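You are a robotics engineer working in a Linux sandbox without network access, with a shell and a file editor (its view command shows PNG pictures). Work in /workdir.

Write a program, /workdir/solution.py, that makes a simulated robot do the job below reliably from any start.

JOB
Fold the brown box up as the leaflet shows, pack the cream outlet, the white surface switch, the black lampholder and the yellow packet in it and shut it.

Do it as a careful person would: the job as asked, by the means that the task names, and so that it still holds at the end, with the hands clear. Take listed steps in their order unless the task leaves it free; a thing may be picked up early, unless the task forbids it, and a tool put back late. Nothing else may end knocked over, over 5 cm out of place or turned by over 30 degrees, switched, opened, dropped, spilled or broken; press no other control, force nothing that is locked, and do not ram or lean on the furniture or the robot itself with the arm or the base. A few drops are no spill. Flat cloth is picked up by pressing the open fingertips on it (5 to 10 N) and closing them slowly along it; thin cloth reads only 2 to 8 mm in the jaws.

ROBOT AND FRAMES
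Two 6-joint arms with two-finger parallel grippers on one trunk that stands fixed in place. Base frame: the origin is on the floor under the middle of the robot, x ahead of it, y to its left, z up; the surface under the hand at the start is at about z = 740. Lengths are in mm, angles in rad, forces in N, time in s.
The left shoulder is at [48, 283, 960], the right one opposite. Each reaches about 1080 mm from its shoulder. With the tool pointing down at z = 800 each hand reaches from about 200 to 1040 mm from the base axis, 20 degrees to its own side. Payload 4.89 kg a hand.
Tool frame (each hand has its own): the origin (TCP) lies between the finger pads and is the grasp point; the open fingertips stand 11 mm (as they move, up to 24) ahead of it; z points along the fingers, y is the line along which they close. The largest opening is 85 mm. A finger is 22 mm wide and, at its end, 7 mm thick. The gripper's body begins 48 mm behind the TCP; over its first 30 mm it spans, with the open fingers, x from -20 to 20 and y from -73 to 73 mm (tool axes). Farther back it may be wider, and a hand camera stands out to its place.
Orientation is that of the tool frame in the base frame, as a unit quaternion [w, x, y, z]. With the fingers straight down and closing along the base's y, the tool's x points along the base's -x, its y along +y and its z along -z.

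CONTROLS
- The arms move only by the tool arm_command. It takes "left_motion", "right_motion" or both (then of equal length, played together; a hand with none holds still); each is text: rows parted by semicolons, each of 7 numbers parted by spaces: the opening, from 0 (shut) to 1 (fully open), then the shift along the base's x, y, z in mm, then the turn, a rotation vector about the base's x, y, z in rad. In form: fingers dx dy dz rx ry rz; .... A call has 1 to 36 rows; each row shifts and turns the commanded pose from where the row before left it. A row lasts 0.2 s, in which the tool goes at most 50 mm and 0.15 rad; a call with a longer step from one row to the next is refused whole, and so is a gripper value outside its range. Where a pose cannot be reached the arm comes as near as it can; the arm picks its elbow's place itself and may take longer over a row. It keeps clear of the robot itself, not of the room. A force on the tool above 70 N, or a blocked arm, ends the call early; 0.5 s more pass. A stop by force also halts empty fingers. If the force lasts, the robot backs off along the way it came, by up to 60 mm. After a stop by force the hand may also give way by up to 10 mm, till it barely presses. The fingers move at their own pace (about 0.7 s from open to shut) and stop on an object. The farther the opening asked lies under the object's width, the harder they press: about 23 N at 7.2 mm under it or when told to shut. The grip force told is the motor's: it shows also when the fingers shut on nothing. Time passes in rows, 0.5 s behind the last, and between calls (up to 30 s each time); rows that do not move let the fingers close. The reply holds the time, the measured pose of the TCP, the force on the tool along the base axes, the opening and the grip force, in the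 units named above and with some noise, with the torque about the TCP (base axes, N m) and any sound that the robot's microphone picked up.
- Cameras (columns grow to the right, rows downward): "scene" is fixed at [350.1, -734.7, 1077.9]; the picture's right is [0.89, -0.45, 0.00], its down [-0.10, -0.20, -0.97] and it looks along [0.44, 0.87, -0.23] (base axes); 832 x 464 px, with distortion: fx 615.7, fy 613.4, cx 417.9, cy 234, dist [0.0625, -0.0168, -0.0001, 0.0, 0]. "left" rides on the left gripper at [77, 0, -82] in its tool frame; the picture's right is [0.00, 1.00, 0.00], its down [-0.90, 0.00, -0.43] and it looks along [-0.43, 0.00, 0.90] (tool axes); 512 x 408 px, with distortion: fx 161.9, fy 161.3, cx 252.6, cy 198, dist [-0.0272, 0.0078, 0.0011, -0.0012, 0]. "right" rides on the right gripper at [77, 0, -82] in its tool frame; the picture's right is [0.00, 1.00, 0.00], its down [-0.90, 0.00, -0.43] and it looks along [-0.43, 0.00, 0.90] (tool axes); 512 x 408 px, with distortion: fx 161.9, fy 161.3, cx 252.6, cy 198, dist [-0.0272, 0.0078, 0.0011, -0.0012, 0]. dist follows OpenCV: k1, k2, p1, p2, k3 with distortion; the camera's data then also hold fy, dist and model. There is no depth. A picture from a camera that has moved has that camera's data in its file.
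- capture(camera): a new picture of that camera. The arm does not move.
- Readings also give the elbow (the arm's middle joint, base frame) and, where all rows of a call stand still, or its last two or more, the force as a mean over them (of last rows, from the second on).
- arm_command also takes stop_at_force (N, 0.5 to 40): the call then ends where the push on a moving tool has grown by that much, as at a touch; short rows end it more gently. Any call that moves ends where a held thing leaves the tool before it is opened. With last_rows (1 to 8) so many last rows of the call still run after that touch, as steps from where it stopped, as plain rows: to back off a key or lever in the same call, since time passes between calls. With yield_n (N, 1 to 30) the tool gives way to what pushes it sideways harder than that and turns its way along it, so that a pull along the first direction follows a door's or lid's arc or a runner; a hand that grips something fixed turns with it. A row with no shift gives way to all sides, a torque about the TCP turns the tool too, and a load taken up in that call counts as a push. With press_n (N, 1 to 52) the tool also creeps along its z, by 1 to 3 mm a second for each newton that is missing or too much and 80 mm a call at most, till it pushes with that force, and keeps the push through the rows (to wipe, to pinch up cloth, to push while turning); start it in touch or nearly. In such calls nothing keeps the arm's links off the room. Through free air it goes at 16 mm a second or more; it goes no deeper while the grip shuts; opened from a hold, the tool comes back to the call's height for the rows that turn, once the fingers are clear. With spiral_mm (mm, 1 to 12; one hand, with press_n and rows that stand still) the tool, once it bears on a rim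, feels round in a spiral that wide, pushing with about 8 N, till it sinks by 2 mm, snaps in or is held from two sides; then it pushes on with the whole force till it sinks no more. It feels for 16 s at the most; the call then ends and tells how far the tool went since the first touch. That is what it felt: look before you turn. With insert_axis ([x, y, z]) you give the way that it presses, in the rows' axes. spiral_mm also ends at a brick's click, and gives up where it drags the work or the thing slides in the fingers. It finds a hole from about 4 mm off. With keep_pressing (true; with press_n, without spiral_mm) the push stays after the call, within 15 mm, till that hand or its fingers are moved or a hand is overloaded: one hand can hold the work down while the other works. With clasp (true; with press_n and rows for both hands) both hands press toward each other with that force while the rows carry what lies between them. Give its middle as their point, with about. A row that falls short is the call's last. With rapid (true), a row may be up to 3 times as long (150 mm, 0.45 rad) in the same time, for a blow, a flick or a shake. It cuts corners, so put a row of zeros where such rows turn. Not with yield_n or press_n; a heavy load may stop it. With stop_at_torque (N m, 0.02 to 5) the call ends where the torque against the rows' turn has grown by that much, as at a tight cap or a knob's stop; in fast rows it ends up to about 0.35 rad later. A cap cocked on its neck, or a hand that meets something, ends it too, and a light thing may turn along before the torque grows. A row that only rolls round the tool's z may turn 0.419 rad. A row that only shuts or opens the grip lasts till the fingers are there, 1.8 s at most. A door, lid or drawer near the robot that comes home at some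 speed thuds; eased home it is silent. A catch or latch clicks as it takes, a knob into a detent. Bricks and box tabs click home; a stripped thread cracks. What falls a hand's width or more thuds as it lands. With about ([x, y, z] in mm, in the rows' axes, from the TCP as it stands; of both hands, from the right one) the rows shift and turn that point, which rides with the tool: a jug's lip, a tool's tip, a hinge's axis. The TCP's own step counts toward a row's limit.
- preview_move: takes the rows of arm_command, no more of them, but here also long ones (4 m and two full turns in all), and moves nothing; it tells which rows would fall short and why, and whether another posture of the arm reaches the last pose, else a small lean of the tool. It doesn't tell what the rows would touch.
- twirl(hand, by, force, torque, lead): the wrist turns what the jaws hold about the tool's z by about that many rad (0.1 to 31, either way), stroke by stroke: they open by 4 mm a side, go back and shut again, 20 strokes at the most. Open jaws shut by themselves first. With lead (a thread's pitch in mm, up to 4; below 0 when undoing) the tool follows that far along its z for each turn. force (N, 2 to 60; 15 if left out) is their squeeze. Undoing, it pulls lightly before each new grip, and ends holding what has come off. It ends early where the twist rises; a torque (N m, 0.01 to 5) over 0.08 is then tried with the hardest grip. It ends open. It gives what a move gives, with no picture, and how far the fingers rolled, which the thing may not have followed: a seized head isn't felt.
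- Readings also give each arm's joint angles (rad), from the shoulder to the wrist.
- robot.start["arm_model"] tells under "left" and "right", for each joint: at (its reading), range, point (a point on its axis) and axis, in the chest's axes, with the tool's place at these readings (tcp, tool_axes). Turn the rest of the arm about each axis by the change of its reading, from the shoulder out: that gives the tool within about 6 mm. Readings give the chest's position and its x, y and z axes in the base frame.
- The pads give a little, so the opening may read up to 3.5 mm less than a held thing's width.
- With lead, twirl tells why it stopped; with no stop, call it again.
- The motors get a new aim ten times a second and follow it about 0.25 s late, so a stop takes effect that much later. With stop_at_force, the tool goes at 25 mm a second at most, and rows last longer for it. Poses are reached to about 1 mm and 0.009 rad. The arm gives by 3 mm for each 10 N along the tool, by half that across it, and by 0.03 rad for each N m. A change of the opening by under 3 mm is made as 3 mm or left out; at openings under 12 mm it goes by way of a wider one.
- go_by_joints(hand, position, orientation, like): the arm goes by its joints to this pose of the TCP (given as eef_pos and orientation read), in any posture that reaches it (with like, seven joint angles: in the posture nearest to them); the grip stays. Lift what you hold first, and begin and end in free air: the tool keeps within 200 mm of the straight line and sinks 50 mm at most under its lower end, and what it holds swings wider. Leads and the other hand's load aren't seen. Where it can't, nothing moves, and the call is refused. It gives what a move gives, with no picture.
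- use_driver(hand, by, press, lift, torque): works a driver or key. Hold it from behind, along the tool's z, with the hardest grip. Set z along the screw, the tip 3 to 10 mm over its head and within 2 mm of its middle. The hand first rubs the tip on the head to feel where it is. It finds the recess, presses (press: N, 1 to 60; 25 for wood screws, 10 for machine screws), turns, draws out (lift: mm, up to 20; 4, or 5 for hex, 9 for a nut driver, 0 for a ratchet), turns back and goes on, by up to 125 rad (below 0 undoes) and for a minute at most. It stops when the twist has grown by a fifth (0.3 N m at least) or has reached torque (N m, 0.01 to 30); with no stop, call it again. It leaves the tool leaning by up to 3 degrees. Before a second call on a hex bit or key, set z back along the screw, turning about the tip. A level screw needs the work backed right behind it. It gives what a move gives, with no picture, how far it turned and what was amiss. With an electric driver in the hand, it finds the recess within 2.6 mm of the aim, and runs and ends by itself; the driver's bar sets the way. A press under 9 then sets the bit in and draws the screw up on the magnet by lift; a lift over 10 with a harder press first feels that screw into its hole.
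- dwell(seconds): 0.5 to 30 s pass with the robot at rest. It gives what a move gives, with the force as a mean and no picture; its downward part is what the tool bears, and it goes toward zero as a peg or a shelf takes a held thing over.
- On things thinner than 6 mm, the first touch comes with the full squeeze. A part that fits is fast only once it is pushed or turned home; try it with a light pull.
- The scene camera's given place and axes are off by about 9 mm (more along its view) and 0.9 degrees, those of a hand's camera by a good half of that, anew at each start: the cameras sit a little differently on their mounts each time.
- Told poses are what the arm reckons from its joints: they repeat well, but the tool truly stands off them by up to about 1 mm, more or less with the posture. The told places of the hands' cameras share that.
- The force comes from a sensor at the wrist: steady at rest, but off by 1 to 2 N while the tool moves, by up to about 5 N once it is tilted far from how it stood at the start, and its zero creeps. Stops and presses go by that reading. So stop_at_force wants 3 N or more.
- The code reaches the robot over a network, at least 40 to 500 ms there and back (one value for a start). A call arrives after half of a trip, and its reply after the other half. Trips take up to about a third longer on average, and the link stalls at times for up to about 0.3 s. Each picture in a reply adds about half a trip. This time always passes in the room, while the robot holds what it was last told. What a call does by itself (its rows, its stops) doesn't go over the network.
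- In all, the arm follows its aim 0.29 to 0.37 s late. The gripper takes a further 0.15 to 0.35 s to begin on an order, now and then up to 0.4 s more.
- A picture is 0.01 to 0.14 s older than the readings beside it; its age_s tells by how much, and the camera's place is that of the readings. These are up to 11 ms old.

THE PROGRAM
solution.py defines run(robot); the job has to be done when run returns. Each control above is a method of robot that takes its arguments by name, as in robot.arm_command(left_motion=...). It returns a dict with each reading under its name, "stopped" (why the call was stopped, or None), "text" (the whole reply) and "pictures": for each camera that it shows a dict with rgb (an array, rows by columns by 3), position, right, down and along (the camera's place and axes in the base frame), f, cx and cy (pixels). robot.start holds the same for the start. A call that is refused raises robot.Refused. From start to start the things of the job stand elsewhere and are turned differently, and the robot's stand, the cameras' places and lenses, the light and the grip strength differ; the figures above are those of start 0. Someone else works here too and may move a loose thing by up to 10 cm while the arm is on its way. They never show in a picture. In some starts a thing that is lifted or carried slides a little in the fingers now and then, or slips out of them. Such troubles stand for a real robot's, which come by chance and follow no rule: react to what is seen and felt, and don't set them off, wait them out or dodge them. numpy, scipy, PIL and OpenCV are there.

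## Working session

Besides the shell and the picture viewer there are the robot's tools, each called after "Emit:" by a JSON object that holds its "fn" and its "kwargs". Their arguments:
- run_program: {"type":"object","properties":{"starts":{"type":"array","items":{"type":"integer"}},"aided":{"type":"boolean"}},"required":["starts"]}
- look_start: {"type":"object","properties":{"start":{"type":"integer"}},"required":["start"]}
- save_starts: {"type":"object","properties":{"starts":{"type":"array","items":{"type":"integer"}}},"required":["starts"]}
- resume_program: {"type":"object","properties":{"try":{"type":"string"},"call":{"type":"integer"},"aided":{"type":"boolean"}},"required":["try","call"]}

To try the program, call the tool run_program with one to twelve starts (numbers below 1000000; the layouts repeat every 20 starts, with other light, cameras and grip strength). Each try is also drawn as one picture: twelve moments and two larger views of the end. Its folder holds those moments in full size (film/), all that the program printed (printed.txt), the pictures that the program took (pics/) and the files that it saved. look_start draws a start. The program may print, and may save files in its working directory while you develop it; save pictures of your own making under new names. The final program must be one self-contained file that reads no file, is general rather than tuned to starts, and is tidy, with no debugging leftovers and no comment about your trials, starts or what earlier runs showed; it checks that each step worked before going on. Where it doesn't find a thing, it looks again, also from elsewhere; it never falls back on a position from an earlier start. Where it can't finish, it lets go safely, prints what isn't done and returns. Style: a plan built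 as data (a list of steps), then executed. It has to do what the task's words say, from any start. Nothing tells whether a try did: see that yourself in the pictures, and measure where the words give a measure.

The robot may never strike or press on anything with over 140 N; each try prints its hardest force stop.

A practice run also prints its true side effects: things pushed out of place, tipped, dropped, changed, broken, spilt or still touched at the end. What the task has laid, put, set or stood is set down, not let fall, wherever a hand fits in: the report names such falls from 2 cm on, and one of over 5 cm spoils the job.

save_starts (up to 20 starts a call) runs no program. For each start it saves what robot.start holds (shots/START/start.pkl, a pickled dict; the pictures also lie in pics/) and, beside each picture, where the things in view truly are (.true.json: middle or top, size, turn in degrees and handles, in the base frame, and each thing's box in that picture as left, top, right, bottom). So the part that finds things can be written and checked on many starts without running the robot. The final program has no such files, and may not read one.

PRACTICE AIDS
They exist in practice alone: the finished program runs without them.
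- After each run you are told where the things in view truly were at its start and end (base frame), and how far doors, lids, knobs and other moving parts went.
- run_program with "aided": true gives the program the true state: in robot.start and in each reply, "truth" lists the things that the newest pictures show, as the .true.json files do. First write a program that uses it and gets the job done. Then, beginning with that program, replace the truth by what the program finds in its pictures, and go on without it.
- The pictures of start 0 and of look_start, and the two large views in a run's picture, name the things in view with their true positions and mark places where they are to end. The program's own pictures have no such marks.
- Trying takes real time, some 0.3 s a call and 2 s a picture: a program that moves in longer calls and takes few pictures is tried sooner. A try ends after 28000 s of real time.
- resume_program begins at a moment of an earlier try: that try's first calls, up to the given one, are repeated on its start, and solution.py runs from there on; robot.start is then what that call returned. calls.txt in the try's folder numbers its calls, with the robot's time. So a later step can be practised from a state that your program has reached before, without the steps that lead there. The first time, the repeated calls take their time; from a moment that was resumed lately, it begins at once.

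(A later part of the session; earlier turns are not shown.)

```bash
cd /workdir && wc -l src/*.py && cat src/a_model.py src/d_arms.py
```

```text
  148 src/a_model.py
  191 src/b_vision.py
   61 src/c_items.py
  152 src/d_arms.py
  104 src/e_room.py
  327 src/f_steps.py
  151 src/g_job.py
 1134 total
"""Fold the brown mailer box, pack four things in it and shut it.

One hand pins the card to the table while the other folds. The card springs back, so each crease
is bent past its mark and held. The hand cameras measure the box before and after every step.

Lengths are in mm, angles in degrees. The box frame lies on the table under the middle of the
box's bottom, with x toward the lid and y to the left.
"""
import re
from collections import namedtuple

import cv2
import numpy as np
from scipy.ndimage import distance_transform_edt, map_coordinates
from scipy.optimize import least_squares
from scipy.spatial.transform import Rotation

TABLE = 740.0
CARD = 2.7
BOARD, BOARD_TOP = np.array([95.0, 110.0]), 10.0
HANDS = ("left", "right")
SIDE = {"left": 1, "right": -1}
OTHER = {"left": "right", "right": "left"}


class Failed(Exception):
    """A step did not have its effect."""


def sin(angle):
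    return np.sin(np.radians(angle))


def cos(angle):
    return np.cos(np.radians(angle))


def wrap(angle, period=360):
    return (angle + period / 2) % period - period / 2


def turn(vector):
    return Rotation.from_rotvec(np.radians(vector)).as_matrix()


def lay(points, place):
    """Takes xy points from a frame at place = (x, y, heading) to the base frame; both broadcast."""
    points, place = np.asarray(points, float), np.asarray(place, float)
    c, s = cos(place[..., 2]), sin(place[..., 2])
    return np.stack([place[..., 0] + c * points[..., 0] - s * points[..., 1],
                     place[..., 1] + s * points[..., 0] + c * points[..., 1]], -1)


def grid(*axes):
    return np.stack(np.meshgrid(*axes, indexing="ij"), -1).reshape(-1, len(axes)).astype(float)


def at_height(xy, z):
    return np.concatenate([xy, np.broadcast_to(np.asarray(z, float), xy.shape[:-1])[..., None]], -1)


# ---------------------------------------------------------------------------------------- the box

Panel = namedtuple("Panel", "parent hinge out outline")


def both_halves(half):
    return half + [(x, -y) for x, y in reversed(half)]


def make_panels():
    """The flat blank: each panel's parent, the middle of its hinge, the way it extends, its outline."""
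    panels = {
        "bottom": (None, (81.5, 0), (-1, 0), both_halves([(-81.7, 91.4), (81.5, 91.4)])),
        "front wall": ("bottom", (-81.7, 0), (-1, 0), both_halves([(-131, 92), (-81.7, 92)])),
        "wall top": ("front wall", (-131, 0), (-1, 0), both_halves([(-137.5, 88.6), (-131, 89.5)])),
        "inner wall": ("wall top", (-137.5, 0), (-1, 0), both_halves(
            [(-184.2, 33), (-187.1, 35), (-187.1, 66), (-184.2, 68), (-184.3, 85.8), (-137.5, 88.6)])),
        "back wall": (None, (81.5, 0), (1, 0), both_halves([(81.5, 92), (130.7, 92)])),
        "lid": ("back wall", (130.7, 0), (1, 0), both_halves([(130.7, 87.5), (283.6, 87.5)])),
        "flap": ("lid", (283.6, 0), (1, 0), both_halves([(283.6, 82.4), (324.8, 70.6)])),
    }
    for hand, s in SIDE.items():
        for name, parent, hinge, out, outline in [
            ("side", "bottom", (0, 91.4), (0, 1), [(-79, 91.4), (-79, 140.2), (79, 140.2), (79, 91.4)]),
            ("front ear", hand + " side", (-78.3, 116), (-1, 0),
             [(-78.3, 94), (-137.8, 94), (-138.1, 128.5), (-117.6, 138.7), (-78.3, 138.3)]),
            ("back ear", hand + " side", (78.3, 116), (1, 0),
             [(78.3, 94), (78.3, 138.2), (114.8, 138.7), (134.9, 128.6), (135, 94)]),
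            ("wing", "lid", (210, 87.5), (0, 1), [(137, 87.5), (140.7, 98.4), (151, 109.9), (168.5, 120.9),
                                                 (182.8, 128), (261.7, 128), (277.6, 87.5)]),
        ]:
            panels[f"{hand} {name}"] = (parent, (hinge[0], s * hinge[1]), (out[0], s * out[1]),
                                        [(x, s * y) for x, y in outline][::s])
    return {name: Panel(p[0], *(np.array(v, float) for v in p[1:])) for name, p in panels.items()}


def edge_samples(outline):
    """Points along a clockwise outline, with their outward normals."""
    points, normals = [], []
    for a, b in zip(outline, np.roll(outline, -1, 0)):
        length = np.linalg.norm(b - a)
        for d in np.arange(4, length - 3.9, 4):
            points.append(a + (b - a) * d / length)
            normals.append(np.array([a[1] - b[1], b[0] - a[0]]) / length)
    return np.array(points), np.array(normals)


PANELS = make_panels()
EDGES = {name: edge_samples(panel.outline) for name, panel in PANELS.items()}
PLACE = ("x", "y", "heading")


def panel_frames(box):
    """For a box (a dict of its place and its hinge angles): each panel's rotation and shift."""
    frames = {None: (turn([0, 0, box["heading"]]), np.array([box["x"], box["y"], TABLE]))}
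    for name, panel in PANELS.items():
        rotation, shift = frames[panel.parent]
        fold = turn(np.array([panel.out[1], -panel.out[0], 0]) * box.get(name, 0))
        pivot = np.array([*panel.hinge, CARD / 2])
        frames[name] = (rotation @ fold, shift + rotation @ (pivot - fold @ pivot))
    return frames


def on_panel(frame, xy, z=CARD / 2):
    return at_height(xy, z) @ frame[0].T + frame[1]


def rim_points(box):
    """Points along the panels' edges, in the box frame."""
    frames = panel_frames({**box, "x": 0, "y": 0, "heading": 0})
    return np.vstack([on_panel(frames[name], points[::4]) for name, (points, _) in EDGES.items()])


def box_points(box):
    """Points on the card and points on the table round it, in the box frame."""
    frames = panel_frames({**box, "x": 0, "y": 0, "heading": 0})
    card = np.vstack([on_panel(frames[name], (points - 3 * normals)[::4])
                      for name, (points, normals) in EDGES.items()])
    ring = grid(np.arange(-220, 360, 16), np.arange(-176, 177, 16))
    hulls = [cv2.convexHull(on_panel(frames[name], panel.outline)[:, :2].astype(np.float32))
             for name, panel in PANELS.items()]
    gap = np.array([-max(cv2.pointPolygonTest(hull, tuple(p), True) for hull in hulls) for p in ring])
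    return card, at_height(ring[(gap > 8) & (gap < 28)], TABLE)


def place_of(box):
    return np.array([box[name] for name in PLACE], float)


# ----------------------------------------------------------------------------------------- moving

# The point between the fingertips, z above the table. With roll 0 the jaws close along y and the
# camera is on the -x side; lean is the angle by which the wrist stands off toward x and y.
Pose = namedtuple("Pose", "x y z roll lean_x lean_y width", defaults=(0, 0, 0, 0))

DOWN = np.diag([-1.0, 1.0, -1.0])
ARM_BASE = {hand: np.array([60.0, 420.0 * s]) for hand, s in SIDE.items()}
WRIST = 266.0
OPEN = 85.0
TRAVEL, HIGH = 130.0, 334.0


def tool_axes(pose):
    return turn([-pose.lean_y, pose.lean_x, 0]) @ turn([0, 0, pose.roll]) @ DOWN


def tip_ahead(width):
    return np.interp(width, [0, 13, 26, 42, 51, 68, 85], [24, 24.3, 23.8, 22.2, 20.7, 16.8, 10.9])


def tcp(pose):
    return np.array([pose.x, pose.y, TABLE + pose.z]) - tool_axes(pose)[:, 2] * tip_ahead(pose.width)


def wrist_reach(z):
    """How far from its arm's base a wrist can be at this height above the table."""
    return np.hypot(np.sqrt(780 ** 2 - (TABLE + z - 960) ** 2) + 100, 127) - 8


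def shifted(pose, place):
    x, y = lay(pose[:2], place)
    lean_x, lean_y = lay(pose[4:6], (0, 0, place[2]))
    return Pose(x, y, pose.z, pose.roll + place[2], lean_x, lean_y, pose.width)


class Arms:
    """Moves the hands through poses that are given in the frame at self.place."""

    def __init__(self, robot):
        self.robot, self.reading, self.place = robot, robot.start, np.zeros(3)
        self.aim = {hand: Pose(0, 0, 0, width=OPEN) for hand in HANDS}
        self.sync(*HANDS)

    def measured(self, hand):
        aim = self.aim[hand]
        axes = Rotation.from_quat(np.roll(self.reading[hand + "_orientation"], -1)).as_matrix()
        slant = np.linalg.norm(axes[:2, 2]) + 1e-9
        lean = -axes[:2, 2] / slant * np.degrees(np.arctan2(slant, -axes[2, 2]))
        upright = turn([lean[1], -lean[0], 0]) @ axes @ DOWN
        roll = aim.roll + wrap(np.degrees(np.arctan2(upright[1, 0], upright[0, 0])) - aim.roll)
        tip = self.reading[hand + "_eef_pos"] + axes[:, 2] * tip_ahead(aim.width) - (0, 0, TABLE)
        return Pose(*tip, roll, *lean, aim.width)

    def sync(self, *hands):
        self.aim.update({hand: self.measured(hand) for hand in hands})

    def at(self, hand, **changes):
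        back = (*lay(-self.place[:2], (0, 0, -self.place[2])), -self.place[2])
        return shifted(self.measured(hand), back)._replace(**changes)

    def in_base(self, hand, pose):
        """The pose in the base frame, leaning toward the arm's base if it is out of reach upright."""
        pose = shifted(pose, self.place)
        wrist = pose[:3] - tool_axes(pose)[:, 2] * WRIST
        back = ARM_BASE[hand] - wrist[:2]
        excess = np.clip(np.linalg.norm(back) - wrist_reach(wrist[2]), 0, 150)
        lean = pose[4:6] + back / np.linalg.norm(back) * np.degrees(np.arcsin(excess / WRIST))
        return pose._replace(lean_x=lean[0], lean_y=lean[1])

    def fill_in(self, hands, goals, step, swing):
        """The poses, one for each hand and row, on straight lines from the present aims through the goals."""
        way = [[self.aim[hand] for hand in hands]]
        for goal in goals:
            start = [a._replace(width=b.width) for a, b in zip(way[-1], goal)]
            count = max(max(np.linalg.norm(tcp(b) - tcp(a)) / step, np.linalg.norm(np.subtract(b, a)[3:6]) / swing)
                        for a, b in zip(start, goal))
            line = np.linspace(start, goal, int(count) + 2)[int(start == way[-1]):]
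            way += [[Pose(*pose) for pose in poses] for poses in line]
        return way[1:]

    def row(self, hand, pose):
        before, self.aim[hand] = self.aim[hand], pose
        twist = Rotation.from_matrix(tool_axes(pose) @ tool_axes(before).T).as_rotvec()
        return " ".join(f"{v:.5f}" for v in [pose.width / OPEN, *(tcp(pose) - tcp(before)), *twist])

    def move(self, paths, step, swing=7.5, still=0, carrying=False, **options):
        """Runs each hand's list of poses, step mm and swing degrees a row, and then still rows of rest.
        Returns whether a touch that was asked for ended it."""
        goals = [[self.in_base(hand, pose) for hand, pose in zip(paths, poses)] for poses in zip(*paths.values())]
        way = self.fill_in(paths, goals + goals[-1:] * still, step, swing)
        while way:
            part, way = way[:36], way[36:]
            motion = {hand + "_motion": ";".join(self.row(hand, poses[i]) for poses in part)
                      for i, hand in enumerate(paths)}
            self.reading = self.robot.arm_command(**motion, **options)
            stop = self.reading["stopped"]
            if stop or "press_n" in options:
                self.sync(*paths)
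            if stop and "as was asked" in stop:
                return True
            if stop and (carrying or "left the tool" not in stop):
                raise Failed(stop)
            if stop:
                row = int(re.search(r"row (\d+)", stop)[1])
                way = self.fill_in(paths, part[min(row, len(part) - 1):] + way, step, swing)
        return False

    def is_at(self, hand, goal, tolerance):
        now, goal = self.measured(hand), self.in_base(hand, goal)
        return np.max(np.abs(np.subtract(now, goal))) < tolerance

    def travel(self, step=44, **goals):
        """Takes one hand or both through free air, each to one pose."""
        for tolerance in (1.5, 3, 3):
            if all(self.is_at(hand, goal, tolerance) for hand, goal in goals.items()):
                return
            self.sync(*goals)
            self.move({hand: [goal] for hand, goal in goals.items()}, step, still=1)
        if not all(self.is_at(hand, goal, 6) for hand, goal in goals.items()):
            raise Failed("a hand does not get to its place")

    def go(self, hand, *poses, step=44):
        for pose in poses:
            self.travel(step, **{hand: pose})

    def push(self, hand, *poses, step=8, **options):
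        """Follows the poses whatever the card does."""
        return self.move({hand: poses}, step, **options)

    def touch(self, hand, pose, force=4, step=2):
        """Goes toward the pose until the hand meets something. Returns whether it did."""
        return self.push(hand, pose, step=step, stop_at_force=force)

    def grip(self, hand, width):
        self.sync(hand)
        self.push(hand, self.at(hand, width=width), step=20, still=5)
        return self.reading[hand + "_grip_width"]

    def press(self, hand, pose, force, **options):
        """Comes down on a surface at the pose and bears on it."""
        self.sync(hand)
        if self.touch(hand, pose._replace(z=pose.z + 10), 8, 5):
            raise Failed("the hand meets something above its place")
        if not self.touch(hand, pose._replace(z=pose.z - 7), 5):
            raise Failed("the hand finds nothing to press on")
        self.push(hand, self.at(hand), still=5, press_n=force, insert_axis=[0, 0, -1], **options)

    def wait(self, seconds):
        self.reading = self.robot.dwell(seconds=seconds)
```

```bash
cd /workdir && cat src/f_steps.py
```

```text
# -------------------------------------------------------------------------------------- the steps

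FINGER = 11.0


def outward(hand):
    """The roll at which a hand's jaws close along x and its camera points away from the other hand."""
    return -90 * SIDE[hand]


def steps_between(start, end, size):
    return np.linspace(start, end, int(abs(end - start) / size) + 2)


class Crease:
    """Poses of shut fingers across a hinge: out is from the hinge to the side of the fingers."""

    def __init__(self, job, step, name, length):
        self.arms, self.hand, self.pose, self.length = job.arms, step.hand, step.work[0], length
        self.out = PANELS[name].out
        self.foot = self.pose[:2] - self.out * ((self.pose[:2] - PANELS[name].hinge) @ self.out)

    def __call__(self, out, z):
        x, y = self.foot + self.out * (out + FINGER)
        return self.pose._replace(x=x, y=y, z=z)

    def now(self):
        pose = self.arms.at(self.hand)
        return (pose[:2] - self.foot) @ self.out - FINGER, pose.z

    def shove(self, force, *poses, **options):
        """Follows the poses while pushing toward the hinge with a steady force."""
        inward = [*lay(-self.out, (0, 0, self.arms.place[2])), 0]
        self.arms.push(self.hand, *poses, step=5, press_n=force, insert_axis=inward, **options)

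    def feel_edge(self, force):
        """Sets the fingers on the table and pushes them against the panel's edge."""
        arms, hand = self.arms, self.hand
        arms.go(hand, self(self.length + 8, 65))
        if arms.touch(hand, self(self.length + 8, 9), 8, 5):
            raise Failed("something lies beside the edge")
        arms.touch(hand, self(self.length + 8, -4))
        self.shove(force, arms.at(hand), still=2)
        if abs(self.now()[0] - self.length) > 12:
            raise Failed("the edge is not where it was seen")
        return self.now()

    def loosen(self, force, way):
        """Raises a flat edge by friction, through the given points (in, up), and lets it go. It then
        stays high enough for the fingers to get a firm hold. Returns where they found it."""
        edge, z = self.feel_edge(force)
        self.shove(force, *[self(edge - inward, z + up) for inward, up in way])
        out, top = self.now()
        self.arms.push(self.hand, self(out + 12, top), step=5, still=1)
        self.arms.go(self.hand, self(edge + 5, z + 1), step=10)
        if out < edge - way[-1][0] - 8:
            raise Failed("the fingers slip off the edge")
        return edge, z

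    def arc(self, angle):
        return self.length * (1 - cos(angle)), self.length * sin(angle)

    def lift(self, edge, z, way, drop):
        """Follows a loosened edge through the given angles, biting into its way by so many mm."""
        self.arms.push(self.hand, *[self(edge - bite - self.arc(a)[0], z + max(self.arc(a)[1] - drop, 1))
                                    for a, bite in way], step=5)

    def bend(self, start, end, radius):
        """Follows a standing panel from one angle to another."""
        way = []
        for a in steps_between(start, end, 10):
            if a <= 90:
                out, z = self.length * cos(a), min(self.length * sin(a) - 10, radius * sin(a) + 1)
            else:
                out, z = radius * cos(a), radius * sin(a) + CARD / 2 * (1 - cos(a))
            way.append(self(out + CARD / 2 * sin(a), max(z, 1)))
        self.arms.push(self.hand, *way, step=20)


def fold_over(job, step):
    """Bends one panel past its mark, holds it till the crease has set and lets it back gently."""
    (name, fold), = step.folds.items()
    length = np.max((PANELS[name].outline - PANELS[name].hinge) @ PANELS[name].out)
    crease, now = Crease(job, step, name, length), job.box.get(name, 0)
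    job.pin(step)
    if now < 30:
        edge, z = crease.loosen(13, [crease.arc(a) for a in range(3, 25, 3)])
        crease.lift(edge, z, [(7, 4.5), (7, 4.5), (14, 4.5), (20, 4), (30, 3), (40, 2), (50, 1)], 5)
        now, peak = 50, fold.peak
    else:
        job.arms.go(step.hand, crease(length * cos(now) + 15, 65), crease(length * cos(now) + 15, 25), step=20)
        peak = min(fold.peak + (fold.angle - now) / 0.6, fold.peak + 12)
    crease.bend(now, peak, length * 0.73)
    job.arms.wait(12)
    crease.bend(peak, min(55, fold.angle - 20), length * 0.73)


def turn_in_ears(job, step):
    """Sweeps each ear of a side inward and pinches it against the side, then straightens the side."""
    arms, hand, s = job.arms, step.hand, SIDE[step.hand]
    job.pin(step)
    for end in (-1, 1):
        def jaws(x, y, z=9, width=50, lean=0):
            return Pose(end * x, s * y, z, 0, 0, s * lean, width)

        arms.go(hand, jaws(135, 137, 70, 22, 12))
        if arms.touch(hand, jaws(135, 137, 11, 22, 12), 8, 5):
            raise Failed("something lies beside the ear")
        arms.push(hand, jaws(135, 130, 11, 22, 12), jaws(135, 128, 11, 50, 12), still=2)
        arms.push(hand, *[jaws(x, y, 11, lean=12) for x, y in [(135, 122), (129, 100), (116, 85)]],
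                  jaws(100, 84.5), jaws(56, 84.5), step=6, swing=3)
        arms.push(hand, jaws(56, 84.5, width=18), still=14)
        arms.push(hand, jaws(56, 84.5), still=4)
        arms.push(hand, jaws(75, 84.5, 90), step=20)
    clear = Pose(0, s * 125, 35, outward(hand))
    arms.go(hand, clear._replace(z=90), clear)
    arms.push(hand, clear._replace(y=s * 101), still=2)
    arms.push(hand, clear)


def straddle(hand, y, x, z, tilt, width):
    """Open jaws across a wall that runs along y, with the tip of the pad on the -x side at x, z."""
    return Pose(x + width / 2 * cos(tilt), y, z + width / 2 * sin(tilt), outward(hand), -tilt, 0, width)


def roll_front_wall(job, step):
    """Lifts the front wall by its edge so that it curls, rolls it over the ears and clicks it in."""
    arms, hand, y = job.arms, step.hand, 30
    links = np.array([49.3, 6.5, 46.8])

    def curl(*angles, bite=0):
        bent, slopes = links - (0, 0, bite), np.cumsum(angles)
        return links.sum() - bent @ cos(slopes), bent @ sin(slopes)

    job.pin(step)
    if job.box.get("front wall", 0) < 25:
        crease = Crease(job, step, "front wall", links.sum())
        edge, z = crease.loosen(8, [curl(4, 2, 2), curl(9, 5, 5), curl(13, 9, 9), curl(17, 13, 12)])
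        way = [*[curl(4, 2, 2, bite=3.5)] * 2, curl(9, 5, 5, bite=3), curl(13, 9, 9, bite=2),
               *[curl(*angles, 13, bite=2) for angles in [(17, 13), (22, 35), (28, 60), (40, 65), (55, 65), (70, 65), (80, 65)]]]
        arms.push(hand, *[crease(edge - inward, z + max(up - 9, 0) + 0.5) for inward, up in way], step=5)
        arms.wait(5)
        arms.push(hand, crease(38, 95), crease(68, 100), step=15)
    arms.go(hand, straddle(hand, y, -170, 100, 20, 42), straddle(hand, y, -170, 55, 20, 42))
    arms.push(hand, *[straddle(hand, y, *point, 42) for point in [
        (-145, 52, 25), (-125, 48, 30), (-100, 44, 30), (-88, 40, 30), (-84, 32, 30), (-84, 24, 25),
        (-84, 20, 12), (-84, 20, 0)]], step=5, swing=3, still=2)
    for z, width in [(20, 32), (14, 32), (7, 30), (7, 24), (7, 18), (7, 12), (7, 6)]:
        arms.push(hand, straddle(hand, y, -84, z, 0, width), step=5, still=2)
    arms.push(hand, straddle(hand, y, -90, 7, 0, 22), still=3)
    top = Pose(-77, y, 52, outward(hand))
    arms.go(hand, straddle(hand, y, -90, 75, 0, 22), top._replace(z=75), step=20)
    arms.press(hand, top, 30)


def raise_back_wall(job, step):
    """Lifts the flat lid by the edge of its flap until the back wall stands, then lays it down
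    again, because wings and flap can only be creased on the table."""
    arms, hand, length = job.arms, step.hand, 243.3
    crease = Crease(job, step, "back wall", length)
    job.pin(step)
    if job.box.get("back wall", 0) < 8:
        edge, z = crease.loosen(6, [crease.arc(a) for a in (*range(3, 19, 3), 19, 15, 11, 8)])
        job.note('loose')
        crease.lift(edge, z, [(a, 3) for a in (2, *range(2, 46, 3))], 8)
        job.note('45')
        crease.bend(48, 94, length - 10)
        job.note('90')
        crease.bend(94, 50, length - 10)
        arms.push(hand, crease(length * cos(50) + 60, length * sin(50) - 10), step=10)
        job.note('rest')
    arms.go(hand, arms.at(hand, z=270), crease(20, 270), crease(20, 150))
    arms.push(hand, *[crease(150 * cos(a) - 2 * FINGER, 150 * sin(a) + CARD) for a in steps_between(70, 3, 8)], step=15)
    arms.press(hand, crease(150 - 2 * FINGER, CARD), 8)
    arms.wait(12)
    arms.push(hand, arms.at(hand, z=80), step=5)


def raise_lid(job, step):
    """Takes the lid by its left wing and stands it up until the back wall's crease has set."""
    arms, hand = job.arms, step.hand

    def on_wing(a, width, back=0):
        out, up = 130 + back * sin(20), 16 + back * cos(20)
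        return Pose(81.5 + out * cos(a) - up * sin(a), 87.5 if width == 0 else 92,
                    CARD / 2 + out * sin(a) + up * cos(a), 0, 20 - a, 0, width)

    job.pin(step)
    now = job.box["back wall"] + 0.6 * job.box["lid"]
    arms.go(hand, on_wing(now, 44, 50))
    if arms.touch(hand, on_wing(now, 44), 8, 5):
        raise Failed("the fingers land on the wing")
    arms.push(hand, on_wing(now, 0), still=5)
    arms.push(hand, *[on_wing(a, 0) for a in steps_between(now, 90, 5)], step=20, swing=3.5)
    arms.wait(10)
    arms.push(hand, *[on_wing(a, 0) for a in steps_between(90, 56, 5)], step=20, swing=3.5)
    arms.push(hand, on_wing(56, 44), still=5)
    arms.go(hand, on_wing(56, 44, 60), Pose(40, 130, 200))


def pack(job, step):
    """Takes a thing from where it lies and sets it down in its slot."""
    arms, hand, item = job.arms, step.hand, step.item
    slot = Pose(*item.slot, CARD + item.grasp, width=item.squeeze)
    carry = item.grasp + 72
    arms.go(OTHER[hand], step.hold[0])
    arms.go(hand, Pose(0, -190, TRAVEL, width=OPEN))
    grasp = job.reach_for(hand, item)
    arms.go(hand, grasp._replace(z=arms.at(hand).z))
    if arms.touch(hand, grasp, 6, 4):
        raise Failed(f"the fingers land on the {item.name}")
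    if abs(arms.grip(hand, item.squeeze) - item.width) > 6:
        arms.grip(hand, grasp.width)
        raise Failed(f"the {item.name} is not in the jaws")
    way = [arms.at(hand, z=carry), Pose(0, -190, carry, width=item.squeeze), slot._replace(z=carry)]
    arms.push(hand, *way, step=25, carrying=True)
    arms.touch(hand, slot._replace(z=slot.z + 8), 5, 5) or arms.touch(hand, slot._replace(z=slot.z - 6), 3)
    arms.grip(hand, item.width + 8)


def behind_lid(hand, angle, lid, width, inset, tilt):
    """Open jaws whose far pad lies on the outside of the lid, inset from the flap's crease.
    angle is the lid's slope, of which at least lid is in the lid's own crease."""
    wall, out = min(90, angle - lid), 152.9 - inset
    x = 81.5 + 49.2 * cos(wall) + out * cos(angle) + CARD / 2 * sin(angle)
    z = CARD / 2 + 49.2 * sin(wall) + out * sin(angle) - CARD / 2 * cos(angle)
    return straddle(hand, 35, x - width * cos(tilt), z - width * sin(tilt), tilt, width)


def shut(job, step):
    """Pushes the lid over, squeezes its flap in behind the front wall and presses the lid home.
    The other hand first holds the front wall down and then backs the box up from behind."""
    arms, hand, other = job.arms, step.hand, OTHER[step.hand]
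    lid = job.box["lid"]
    slope = job.box["back wall"] + lid

    def on_lid(angle, width=76, tilt=-15):
        return behind_lid(hand, angle, lid, width, np.interp(angle, [90, 128], [12, 35]), tilt)

    arms.go(hand, arms.at(hand, z=280))
    job.pin(step, 20)
    clear = behind_lid(hand, slope - 10, lid, 76, 0, -15)
    arms.go(hand, clear._replace(z=280), clear, step=20)
    arms.push(hand, *map(on_lid, steps_between(slope - 5, 125, 5)), step=10)
    arms.push(hand, *map(on_lid, (128, 131, 134, 137)), step=3, stop_at_force=6)
    for width in (68, 60, 53):
        arms.push(hand, on_lid(137, width), still=2)
    pin, backstop = step.hold[:2]
    arms.go(other, pin._replace(x=pin.x - 15, z=pin.z + 15), pin._replace(x=-110, y=-170, z=110, width=40),
            *[backstop._replace(x=120, y=y, z=z) for y, z in [(-170, 110), (-100, 70), (backstop.y, backstop.z)]])
    arms.push(other, backstop, step=5)
    arms.push(hand, *[on_lid(angle, width, angle + bias - 180) for angle, width, bias in [
        (141, 52, 30), (145, 49, 33), (149, 46, 37), (153, 43, 41), (156, 42, 42)]], step=3, swing=3)
    for point in [(-67, 62, 25), (-68, 58, 20), (-76, 57, 10), (-76, 54, 0), (-76, 50, 0)]:
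        arms.push(hand, straddle(hand, 35, *point, 42), step=3, swing=3, stop_at_force=10)
    arms.wait(10)
    arms.go(other, backstop._replace(x=115), step=3)
    arms.go(other, backstop._replace(x=120, y=-120, z=100))
    arms.go(hand, arms.at(hand, z=80), step=3)


# --------------------------------------------------------------------------------------- the plan

# work and hold: the outermost poses of the working hand and of the other; hold[0] pins the box.
# look: the x from which the result is inspected. folds: the hinge angles that are then measured.
# sets: those that follow from them.
Step = namedtuple("Step", "name action hand work hold look folds sets item", defaults=({}, {}, None))
Fold = namedtuple("Fold", "angle least most peak", defaults=(-20, 180, None))


def pin_at(hand, x, y, width=60, roll=None):
    return [Pose(x, y, CARD, outward(hand) if roll is None else roll, width=width)]


def side_step(hand):
    s = SIDE[hand]
    return Step(f"raise the {hand} side", fold_over, hand, [Pose(0, s * 160, 0, outward(hand))],
                pin_at(OTHER[hand], 0, -s * 55), 60, {f"{hand} side": Fold(81, 70, 100, 136)})


def ears_step(hand):
    s = SIDE[hand]
    return Step(f"turn in the {hand} ears", turn_in_ears, hand,
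                [Pose(x, s * 135, 11, 0, 0, s * 12, 40) for x in (-135, 135)], pin_at(OTHER[hand], 0, -s * 55), 60,
                {f"{hand} {ear}": Fold(85, 60) for ear in ("front ear", "back ear")})


def wing_step(hand, x, hold):
    return Step(f"fold the {hand} wing", fold_over, hand, [Pose(x, SIDE[hand] * 148, 0, outward(hand))],
                hold, 220, {f"{hand} wing": Fold(93, 86, 110, 159)})


SHUT = Step("shut the lid", shut, "left",
            [behind_lid("left", 32, 0, 76, -80, -15), straddle("left", 35, -67, 62, 25, 42)],
            [Pose(-80, -45, 52, 0, -30, 0, 50), Pose(93.9, 5, 30, 0, 0, -25, 40), Pose(120, -170, 110, 0, 0, -25, 40)],
            60, {"back wall": Fold(88, 78), "lid": Fold(92, 84)}, {"flap": 88})


def pack_step(item):
    """A box with things in it is not slid again, so packing needs the room for shutting too."""
    return Step(f"pack the {item.name}", pack, "right", [Pose(*item.slot, 15, width=item.width), *SHUT.hold],
                [Pose(0, 230, TRAVEL), *SHUT.work], 40, item=item)


PLAN = [
    side_step("right"),
    side_step("left"),
    ears_step("left"),
    ears_step("right"),
    Step("roll in the front wall", roll_front_wall, "left",
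         [Pose(-204, 18, 0), straddle("left", 30, -170, 55, 20, 42), straddle("left", 30, -125, 48, 30, 42)],
         pin_at("right", 45, -30, 30, 135), 55,
         {"front wall": Fold(90, 82, 100), "wall top": Fold(90), "inner wall": Fold(90)},
         {"wall top": 90, "inner wall": 90, "left side": 89, "right side": 89}),
    Step("raise the back wall", raise_back_wall, "left", [Pose(345, 45, 0)], pin_at("right", 0, -45, 50), 60,
         {"back wall": Fold(12, -5, 30), "lid": Fold(0)}),
    Step("fold the flap", fold_over, "left", [Pose(345, 35, 0)], pin_at("right", 165, -45), 240,
         {"flap": Fold(68, 58, 88, 118)}),
    wing_step("left", 225, pin_at("right", 165, -45)),
    wing_step("right", 195, pin_at("left", 215, 45, 50)),
    Step("stand the lid up", raise_lid, "left", [Pose(230, 92, 60, 0, 20, 0, 44), Pose(65, 88, 131, 0, -70)],
         pin_at("right", 0, -45, 50), 40, {"back wall": Fold(42, 30), "lid": Fold(0)}),
    *map(pack_step, ITEMS),
    SHUT,
]
```

```bash
cd /workdir && cat src/e_room.py src/g_job.py
```

```text
# ------------------------------------------------------------------------------------ making room

class Room:
    """What stands round the box. All that the views do not show as bare table counts as tall, and
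    so does all behind it; only the board with its things is low."""

    CELL, CORNER, SHAPE = 4, np.array([100, -500]), (280, 350)

    def __init__(self, views, box, board):
        cells = grid(*map(np.arange, self.SHAPE)) * self.CELL + self.CORNER
        free = np.zeros(len(cells), bool)
        for view in views:
            blank = cv2.dilate(view.silhouette(box), np.ones((5, 5), np.uint8))
            bare = cv2.blur(np.float32(view.table | (blank > 0)), (3, 3))
            free |= view.read(bare, view.project(at_height(cells, TABLE))) > 0.6
        free = cv2.morphologyEx(np.uint8(free).reshape(self.SHAPE), cv2.MORPH_CLOSE, np.ones((3, 3))) > 0
        middle = int((box["y"] - self.CORNER[1]) / self.CELL)
        first = np.argmax(free[:, middle - 50:middle + 50].mean(1) > 0.7)
        self.edge = self.CORNER[0] + first * self.CELL - 25
        free[:first + 3] = True
        beyond = np.max(abs(lay(cells - board[:2], (0, 0, -board[2]))) - BOARD, 1).reshape(self.SHAPE)
        tall = np.maximum.accumulate(~free & (beyond > 14), 0)
        self.gaps = {name: (distance_transform_edt(~taken) - distance_transform_edt(taken)) * self.CELL
                     for name, taken in (("tall", tall), ("any", tall | (beyond < 0)))}

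    def gap(self, kind, points, places):
        cells = (lay(points, places) - self.CORNER) / self.CELL
        return map_coordinates(self.gaps[kind], cells.reshape(-1, 2).T, order=1, mode="nearest").reshape(cells.shape[:-1])

    def card_margin(self, box, places):
        """By how much the box, at each of the places, is clear of things and of the table's edge."""
        rim, places = rim_points(box), places[..., None, :]
        clear = self.gap("any", rim[:, :2], places) - np.where(rim[:, 2] > TABLE + 65, 45, 6)
        corners = lay(PANELS["bottom"].outline, places)[..., 0]
        return np.minimum(clear.min(-1), corners.min(-1) - self.edge - 6)

    def hand_margin(self, hand, pose, places):
        """By how much the hand, at a pose in the box frame, is clear of things and within its reach."""
        def point(*offset):
            return pose[:3] + tool_axes(pose) @ offset

        margins = [self.gap("tall", point(77, 0, -106)[:2], places) - 35]
        for s in (1, -1):
            finger = point(0, s * (pose.width / 2 + 3), 0)
            margins.append(self.gap("tall", point(0, s * 30, -90)[:2], places) - 42)
            margins.append(self.gap("any" if finger[2] < 50 else "tall", finger[:2], places) - 17)
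        if pose.z <= 0:
            margins.append(abs(lay(pose[:2], places)[..., 0] - self.edge) - 22)
        wrist = point(0, 0, -WRIST)
        xy = lay(wrist[:2], places)
        away = {name: np.linalg.norm(xy - base, axis=-1) for name, base in ARM_BASE.items()}
        spare = wrist_reach(wrist[2]) + (35 if pose.z < TRAVEL else 90) - away[hand]
        return np.min([*margins, away["left"] - 290, away["right"] - 290, xy[..., 0] - 210, spare], 0)

    def step_margin(self, step, box, places):
        hands = [self.hand_margin(hand, pose, places)
                 for hand, poses in ((step.hand, step.work), (OTHER[step.hand], step.hold))
                 for pose in [*poses, *lookouts(hand, step.look)]]
        return np.min([*hands, self.card_margin(box, places), 3 * (32 - abs(places[..., 2]))], 0)

    def station(self, steps, box):
        """Where to lay the box so that as many of the next steps as can be have room.
        Returns that place and the steps that it serves."""
        places = grid(self.edge + np.arange(90, 340, 8), box["y"] + np.arange(-160, 161, 8),
                      np.arange(-25, 26, 5))
        margins = np.minimum.accumulate([self.step_margin(step, shape, places)
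                                         for step, shape in zip(steps, shapes_before(steps, box))], 0)
        served = np.maximum(np.sum(margins > 8, 0), 1)
        spare = np.minimum(margins[served - 1, np.arange(len(places))], 25)
        best = np.argmax(15 * served + np.where(spare > 8, 2, 20) * (spare - 8) - effort(place_of(box), places) / 12)
        return places[best], steps[:served[best]]

    def next_place(self, box, goal):
        """Where to slide the box next, on a short way to the goal along which it meets nothing."""
        start = place_of(box)
        vias = start + grid(np.arange(-120, 121, 30), np.arange(-180, 181, 30),
                            np.linspace(0, goal[2] - start[2], 5))
        vias = np.vstack([goal, vias[effort(start, vias) > 25]])
        share = np.linspace(0, 1, 9)[:, None, None]
        margins = self.card_margin(box, np.vstack([start + share * (vias - start), vias + share * (goal - vias)]))
        clear = np.minimum(margins.min(0), min(margins[0, 0] - 2, margins[-1, 0] - 2, 15))
        via = vias[np.argmax(20 * clear - effort(start, vias) - effort(vias, goal))]
        return start + (via - start) * min(1, 170 / max(effort(start, via), 1))


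def effort(start, goal):
    return np.linalg.norm((goal - start)[..., :2], axis=-1) + 3 * abs(goal - start)[..., 2]


def lookouts(hand, x):
    """Where a hand waits and looks from, above its own side of the box, and where it takes a second look."""
    return Pose(x, 120 * SIDE[hand], TRAVEL), Pose(x - 65, 80 * SIDE[hand], TRAVEL)


def folded(box, step):
    return box | {name: fold.angle for name, fold in step.folds.items()} | step.sets


def shapes_before(steps, box):
    for step in steps:
        yield box
        box = folded(box, step)


class Job:
    """Carries out the plan and keeps track of the box."""

    def __init__(self, robot):
        self.robot, self.arms = robot, Arms(robot)
        self.mounts = {hand: np.zeros(7) for hand in HANDS}
        self.box = self.board = self.room = None

    def view(self, hand):
        return View(hand, self.robot.capture(camera=hand)["pictures"][hand], self.mounts[hand])

    def keep(self, box):
        self.box, self.arms.place = box, place_of(box)

    def survey(self):
        """Finds the blank, calibrates the hand cameras on it and maps what stands round it."""
        arms = self.arms
        arms.travel(**{hand: arms.at(hand, z=HIGH) for hand in HANDS})
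        for y in (30, 130, -70):
            views = []
            for x in (720, 470):
                arms.travel(**{hand: Pose(x, y + 200 * s, HIGH, width=OPEN) for hand, s in SIDE.items()})
                views += map(self.view, HANDS)
            box = search_box(views[::2], {}, [(600, 200, heading) for heading in (0, 90, 180, 270)], 240, 45)
            middle, close = lay((40, 0), place_of(box)), []
            for hand, s in SIDE.items():
                away = middle - ARM_BASE[hand]
                x, y = ARM_BASE[hand] + away * min(1, 850 / np.linalg.norm(away))
                arms.go(OTHER[hand], Pose(470, middle[1] - s * 350, HIGH, width=OPEN))
                for roll, z in ((0, 240), (-90, 160), (90, 160), (0, 100)):
                    arms.go(hand, Pose(x + 20 * cos(roll), y + 20 * sin(roll), z, roll, width=OPEN))
                    close.append(self.view(hand))
                arms.go(hand, Pose(470, middle[1] + s * 350, HIGH, width=OPEN))
            box, _, count = fit_box(views + close, box, {"x": 20, "y": 20, "heading": 5}, (14, 9, 4, 2, 2), True)
            if count > 1500:
                self.keep(box)
                self.board = find_board(views[1::2])[1]
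                self.room = Room(views + close, box, self.board)
                return
            for mount in self.mounts.values():
                mount[:] = 0
        raise Failed("the blank is not to be seen")

    def locate(self, views, box, hinges=()):
        """Measures the place of a box that is thought to be as given, and searches for it if it is
        not there. The named hinges may have any angle and are measured too."""
        spread = {name: 15 if name in hinges else 4 for name in box} | {"x": 8, "y": 8, "heading": 3}
        for lost in (False, True):
            found = box = search_box(views, box, [place_of(box)], 120, 40) if lost else box
            if hinges:
                found = best_angles(views, box, hinges)
                rough = fit_box(views, found, spread, (9, 4))[0]
                found = best_angles(views, box | {name: rough[name] for name in PLACE}, hinges)
            found, error, count = fit_box(views, found, spread)
            if count > 40 and conflict(views, found) < 0.02 and max(error[name] for name in PLACE) < 2:
                return box | {name: found[name] for name in (*PLACE, *hinges)}
        raise Failed("the box is not to be seen")

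    def make_room(self, steps):
        """Slides the box, under two fingertips, to where the next steps have room."""
        arms, room = self.arms, self.room
        if room.step_margin(steps[0], self.box, arms.place) > 0:
            return
        goal, served = room.station(steps, self.box)
        arms.place = np.array([min(goal[0], self.box["x"]), min(goal[1], self.box["y"]), 0])
        arms.go("right", Pose(0, -280, 230))
        self.keep(self.box)
        for _ in range(12):
            arms.go("left", Pose(0, 0, TRAVEL, width=OPEN), Pose(0, 0, 65, width=OPEN))
            arms.press("left", Pose(0, 0, CARD, width=OPEN), 10)
            grip = arms.at("left")
            arms.place = arms.place + (room.next_place(self.box, goal) - arms.place) * 1.1
            arms.push("left", grip, step=10, swing=1.7, press_n=10)
            arms.go("left", arms.at("left", z=TRAVEL), Pose(40, 0, 170, width=OPEN))
            self.keep(self.locate([self.view("left")], {**self.box, **dict(zip(PLACE, arms.place))}))
            margins = [room.step_margin(step, box, arms.place) for step, box in zip(served, shapes_before(served, self.box))]
            if min(margins) > 3 or effort(arms.place, goal) < 6:
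                return
        raise Failed("the box does not slide to where there is room")

    def to_lookouts(self, x):
        """Lifts both hands and takes them, each on its own side, to where they see the box."""
        arms = self.arms
        for hand in sorted(HANDS, key=lambda hand: abs(arms.reading[hand + "_ft_force"][2])):
            if arms.at(hand).z < TRAVEL - 5:
                arms.go(hand, arms.at(hand, z=TRAVEL))
        arms.travel(**{hand: arms.at(hand, y=s * max(120, s * arms.at(hand).y)) for hand, s in SIDE.items()})
        arms.travel(**{hand: lookouts(hand, x)[0] for hand in HANDS})

    def pin(self, step, force=35):
        """Brings the working hand above its work, pins the box with the other and measures the box."""
        arms, other, pin = self.arms, OTHER[step.hand], step.hold[0]
        ready = {hand: pose._replace(z=max(TRAVEL, arms.at(hand).z if hand == step.hand else 0))
                 for hand, pose in ((step.hand, step.work[0]), (other, pin))}
        arms.travel(**{hand: pose._replace(y=SIDE[hand] * max(120, abs(pose.y))) for hand, pose in ready.items()})
        arms.travel(**ready)
        arms.go(other, pin._replace(z=pin.z + 62))
        arms.press(other, pin, force, keep_pressing=True)
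        before, on_lid = arms.place, pin.x > 131
        tipped = {"bottom": self.box.get("back wall", 0), "back wall": 0, "lid": 0} if on_lid else {}
        box = self.locate([self.view(hand) for hand in HANDS], self.box | tipped)
        self.keep(self.box | {name: box[name] for name in PLACE} if on_lid else box)
        if effort(before, arms.place) > 15:
            raise Failed("the box has been moved")

    def reach_for(self, hand, item):
        """Finds a thing and brings the open hand over it. Returns the pose to grasp it in."""
        raise Failed("not yet")

    def inspect(self, step):
        """Looks at the box from both sides and tells whether the step has had its effect."""
        self.to_lookouts(step.look)
        views = [self.view(hand) for hand in HANDS]
        self.arms.travel(**{hand: lookouts(hand, step.look)[1] for hand in HANDS})
        self.keep(self.locate(views + [self.view(hand) for hand in HANDS], folded(self.box, step), step.folds))
        done = all(fold.least <= self.box[name] <= fold.most for name, fold in step.folds.items())
        if done:
            self.box |= step.sets
        return done

    def perform(self, steps):
        """Does the first of the steps, again if need be, until it is seen to be done."""
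        step = steps[0]
        for _ in range(4):
            try:
                self.make_room(steps)
                self.to_lookouts(step.look)
                step.action(self, step)
            except Failed as trouble:
                print(f"{step.name}: {trouble}")
            if self.inspect(step):
                return
        raise Failed("it does not work")

    def clear_hands(self):
        for hand in HANDS:
            self.arms.go(hand, self.arms.at(hand, z=250))


def run(robot):
    job, steps = Job(robot), list(PLAN)
    try:
        job.survey()
        while steps:
            job.perform(steps)
            print("done:", steps.pop(0).name)
    except (Failed, robot.Refused) as trouble:
        print(f"stopped: {trouble}\nnot done: " + ", ".join(step.name for step in steps))
    job.clear_hands()
```

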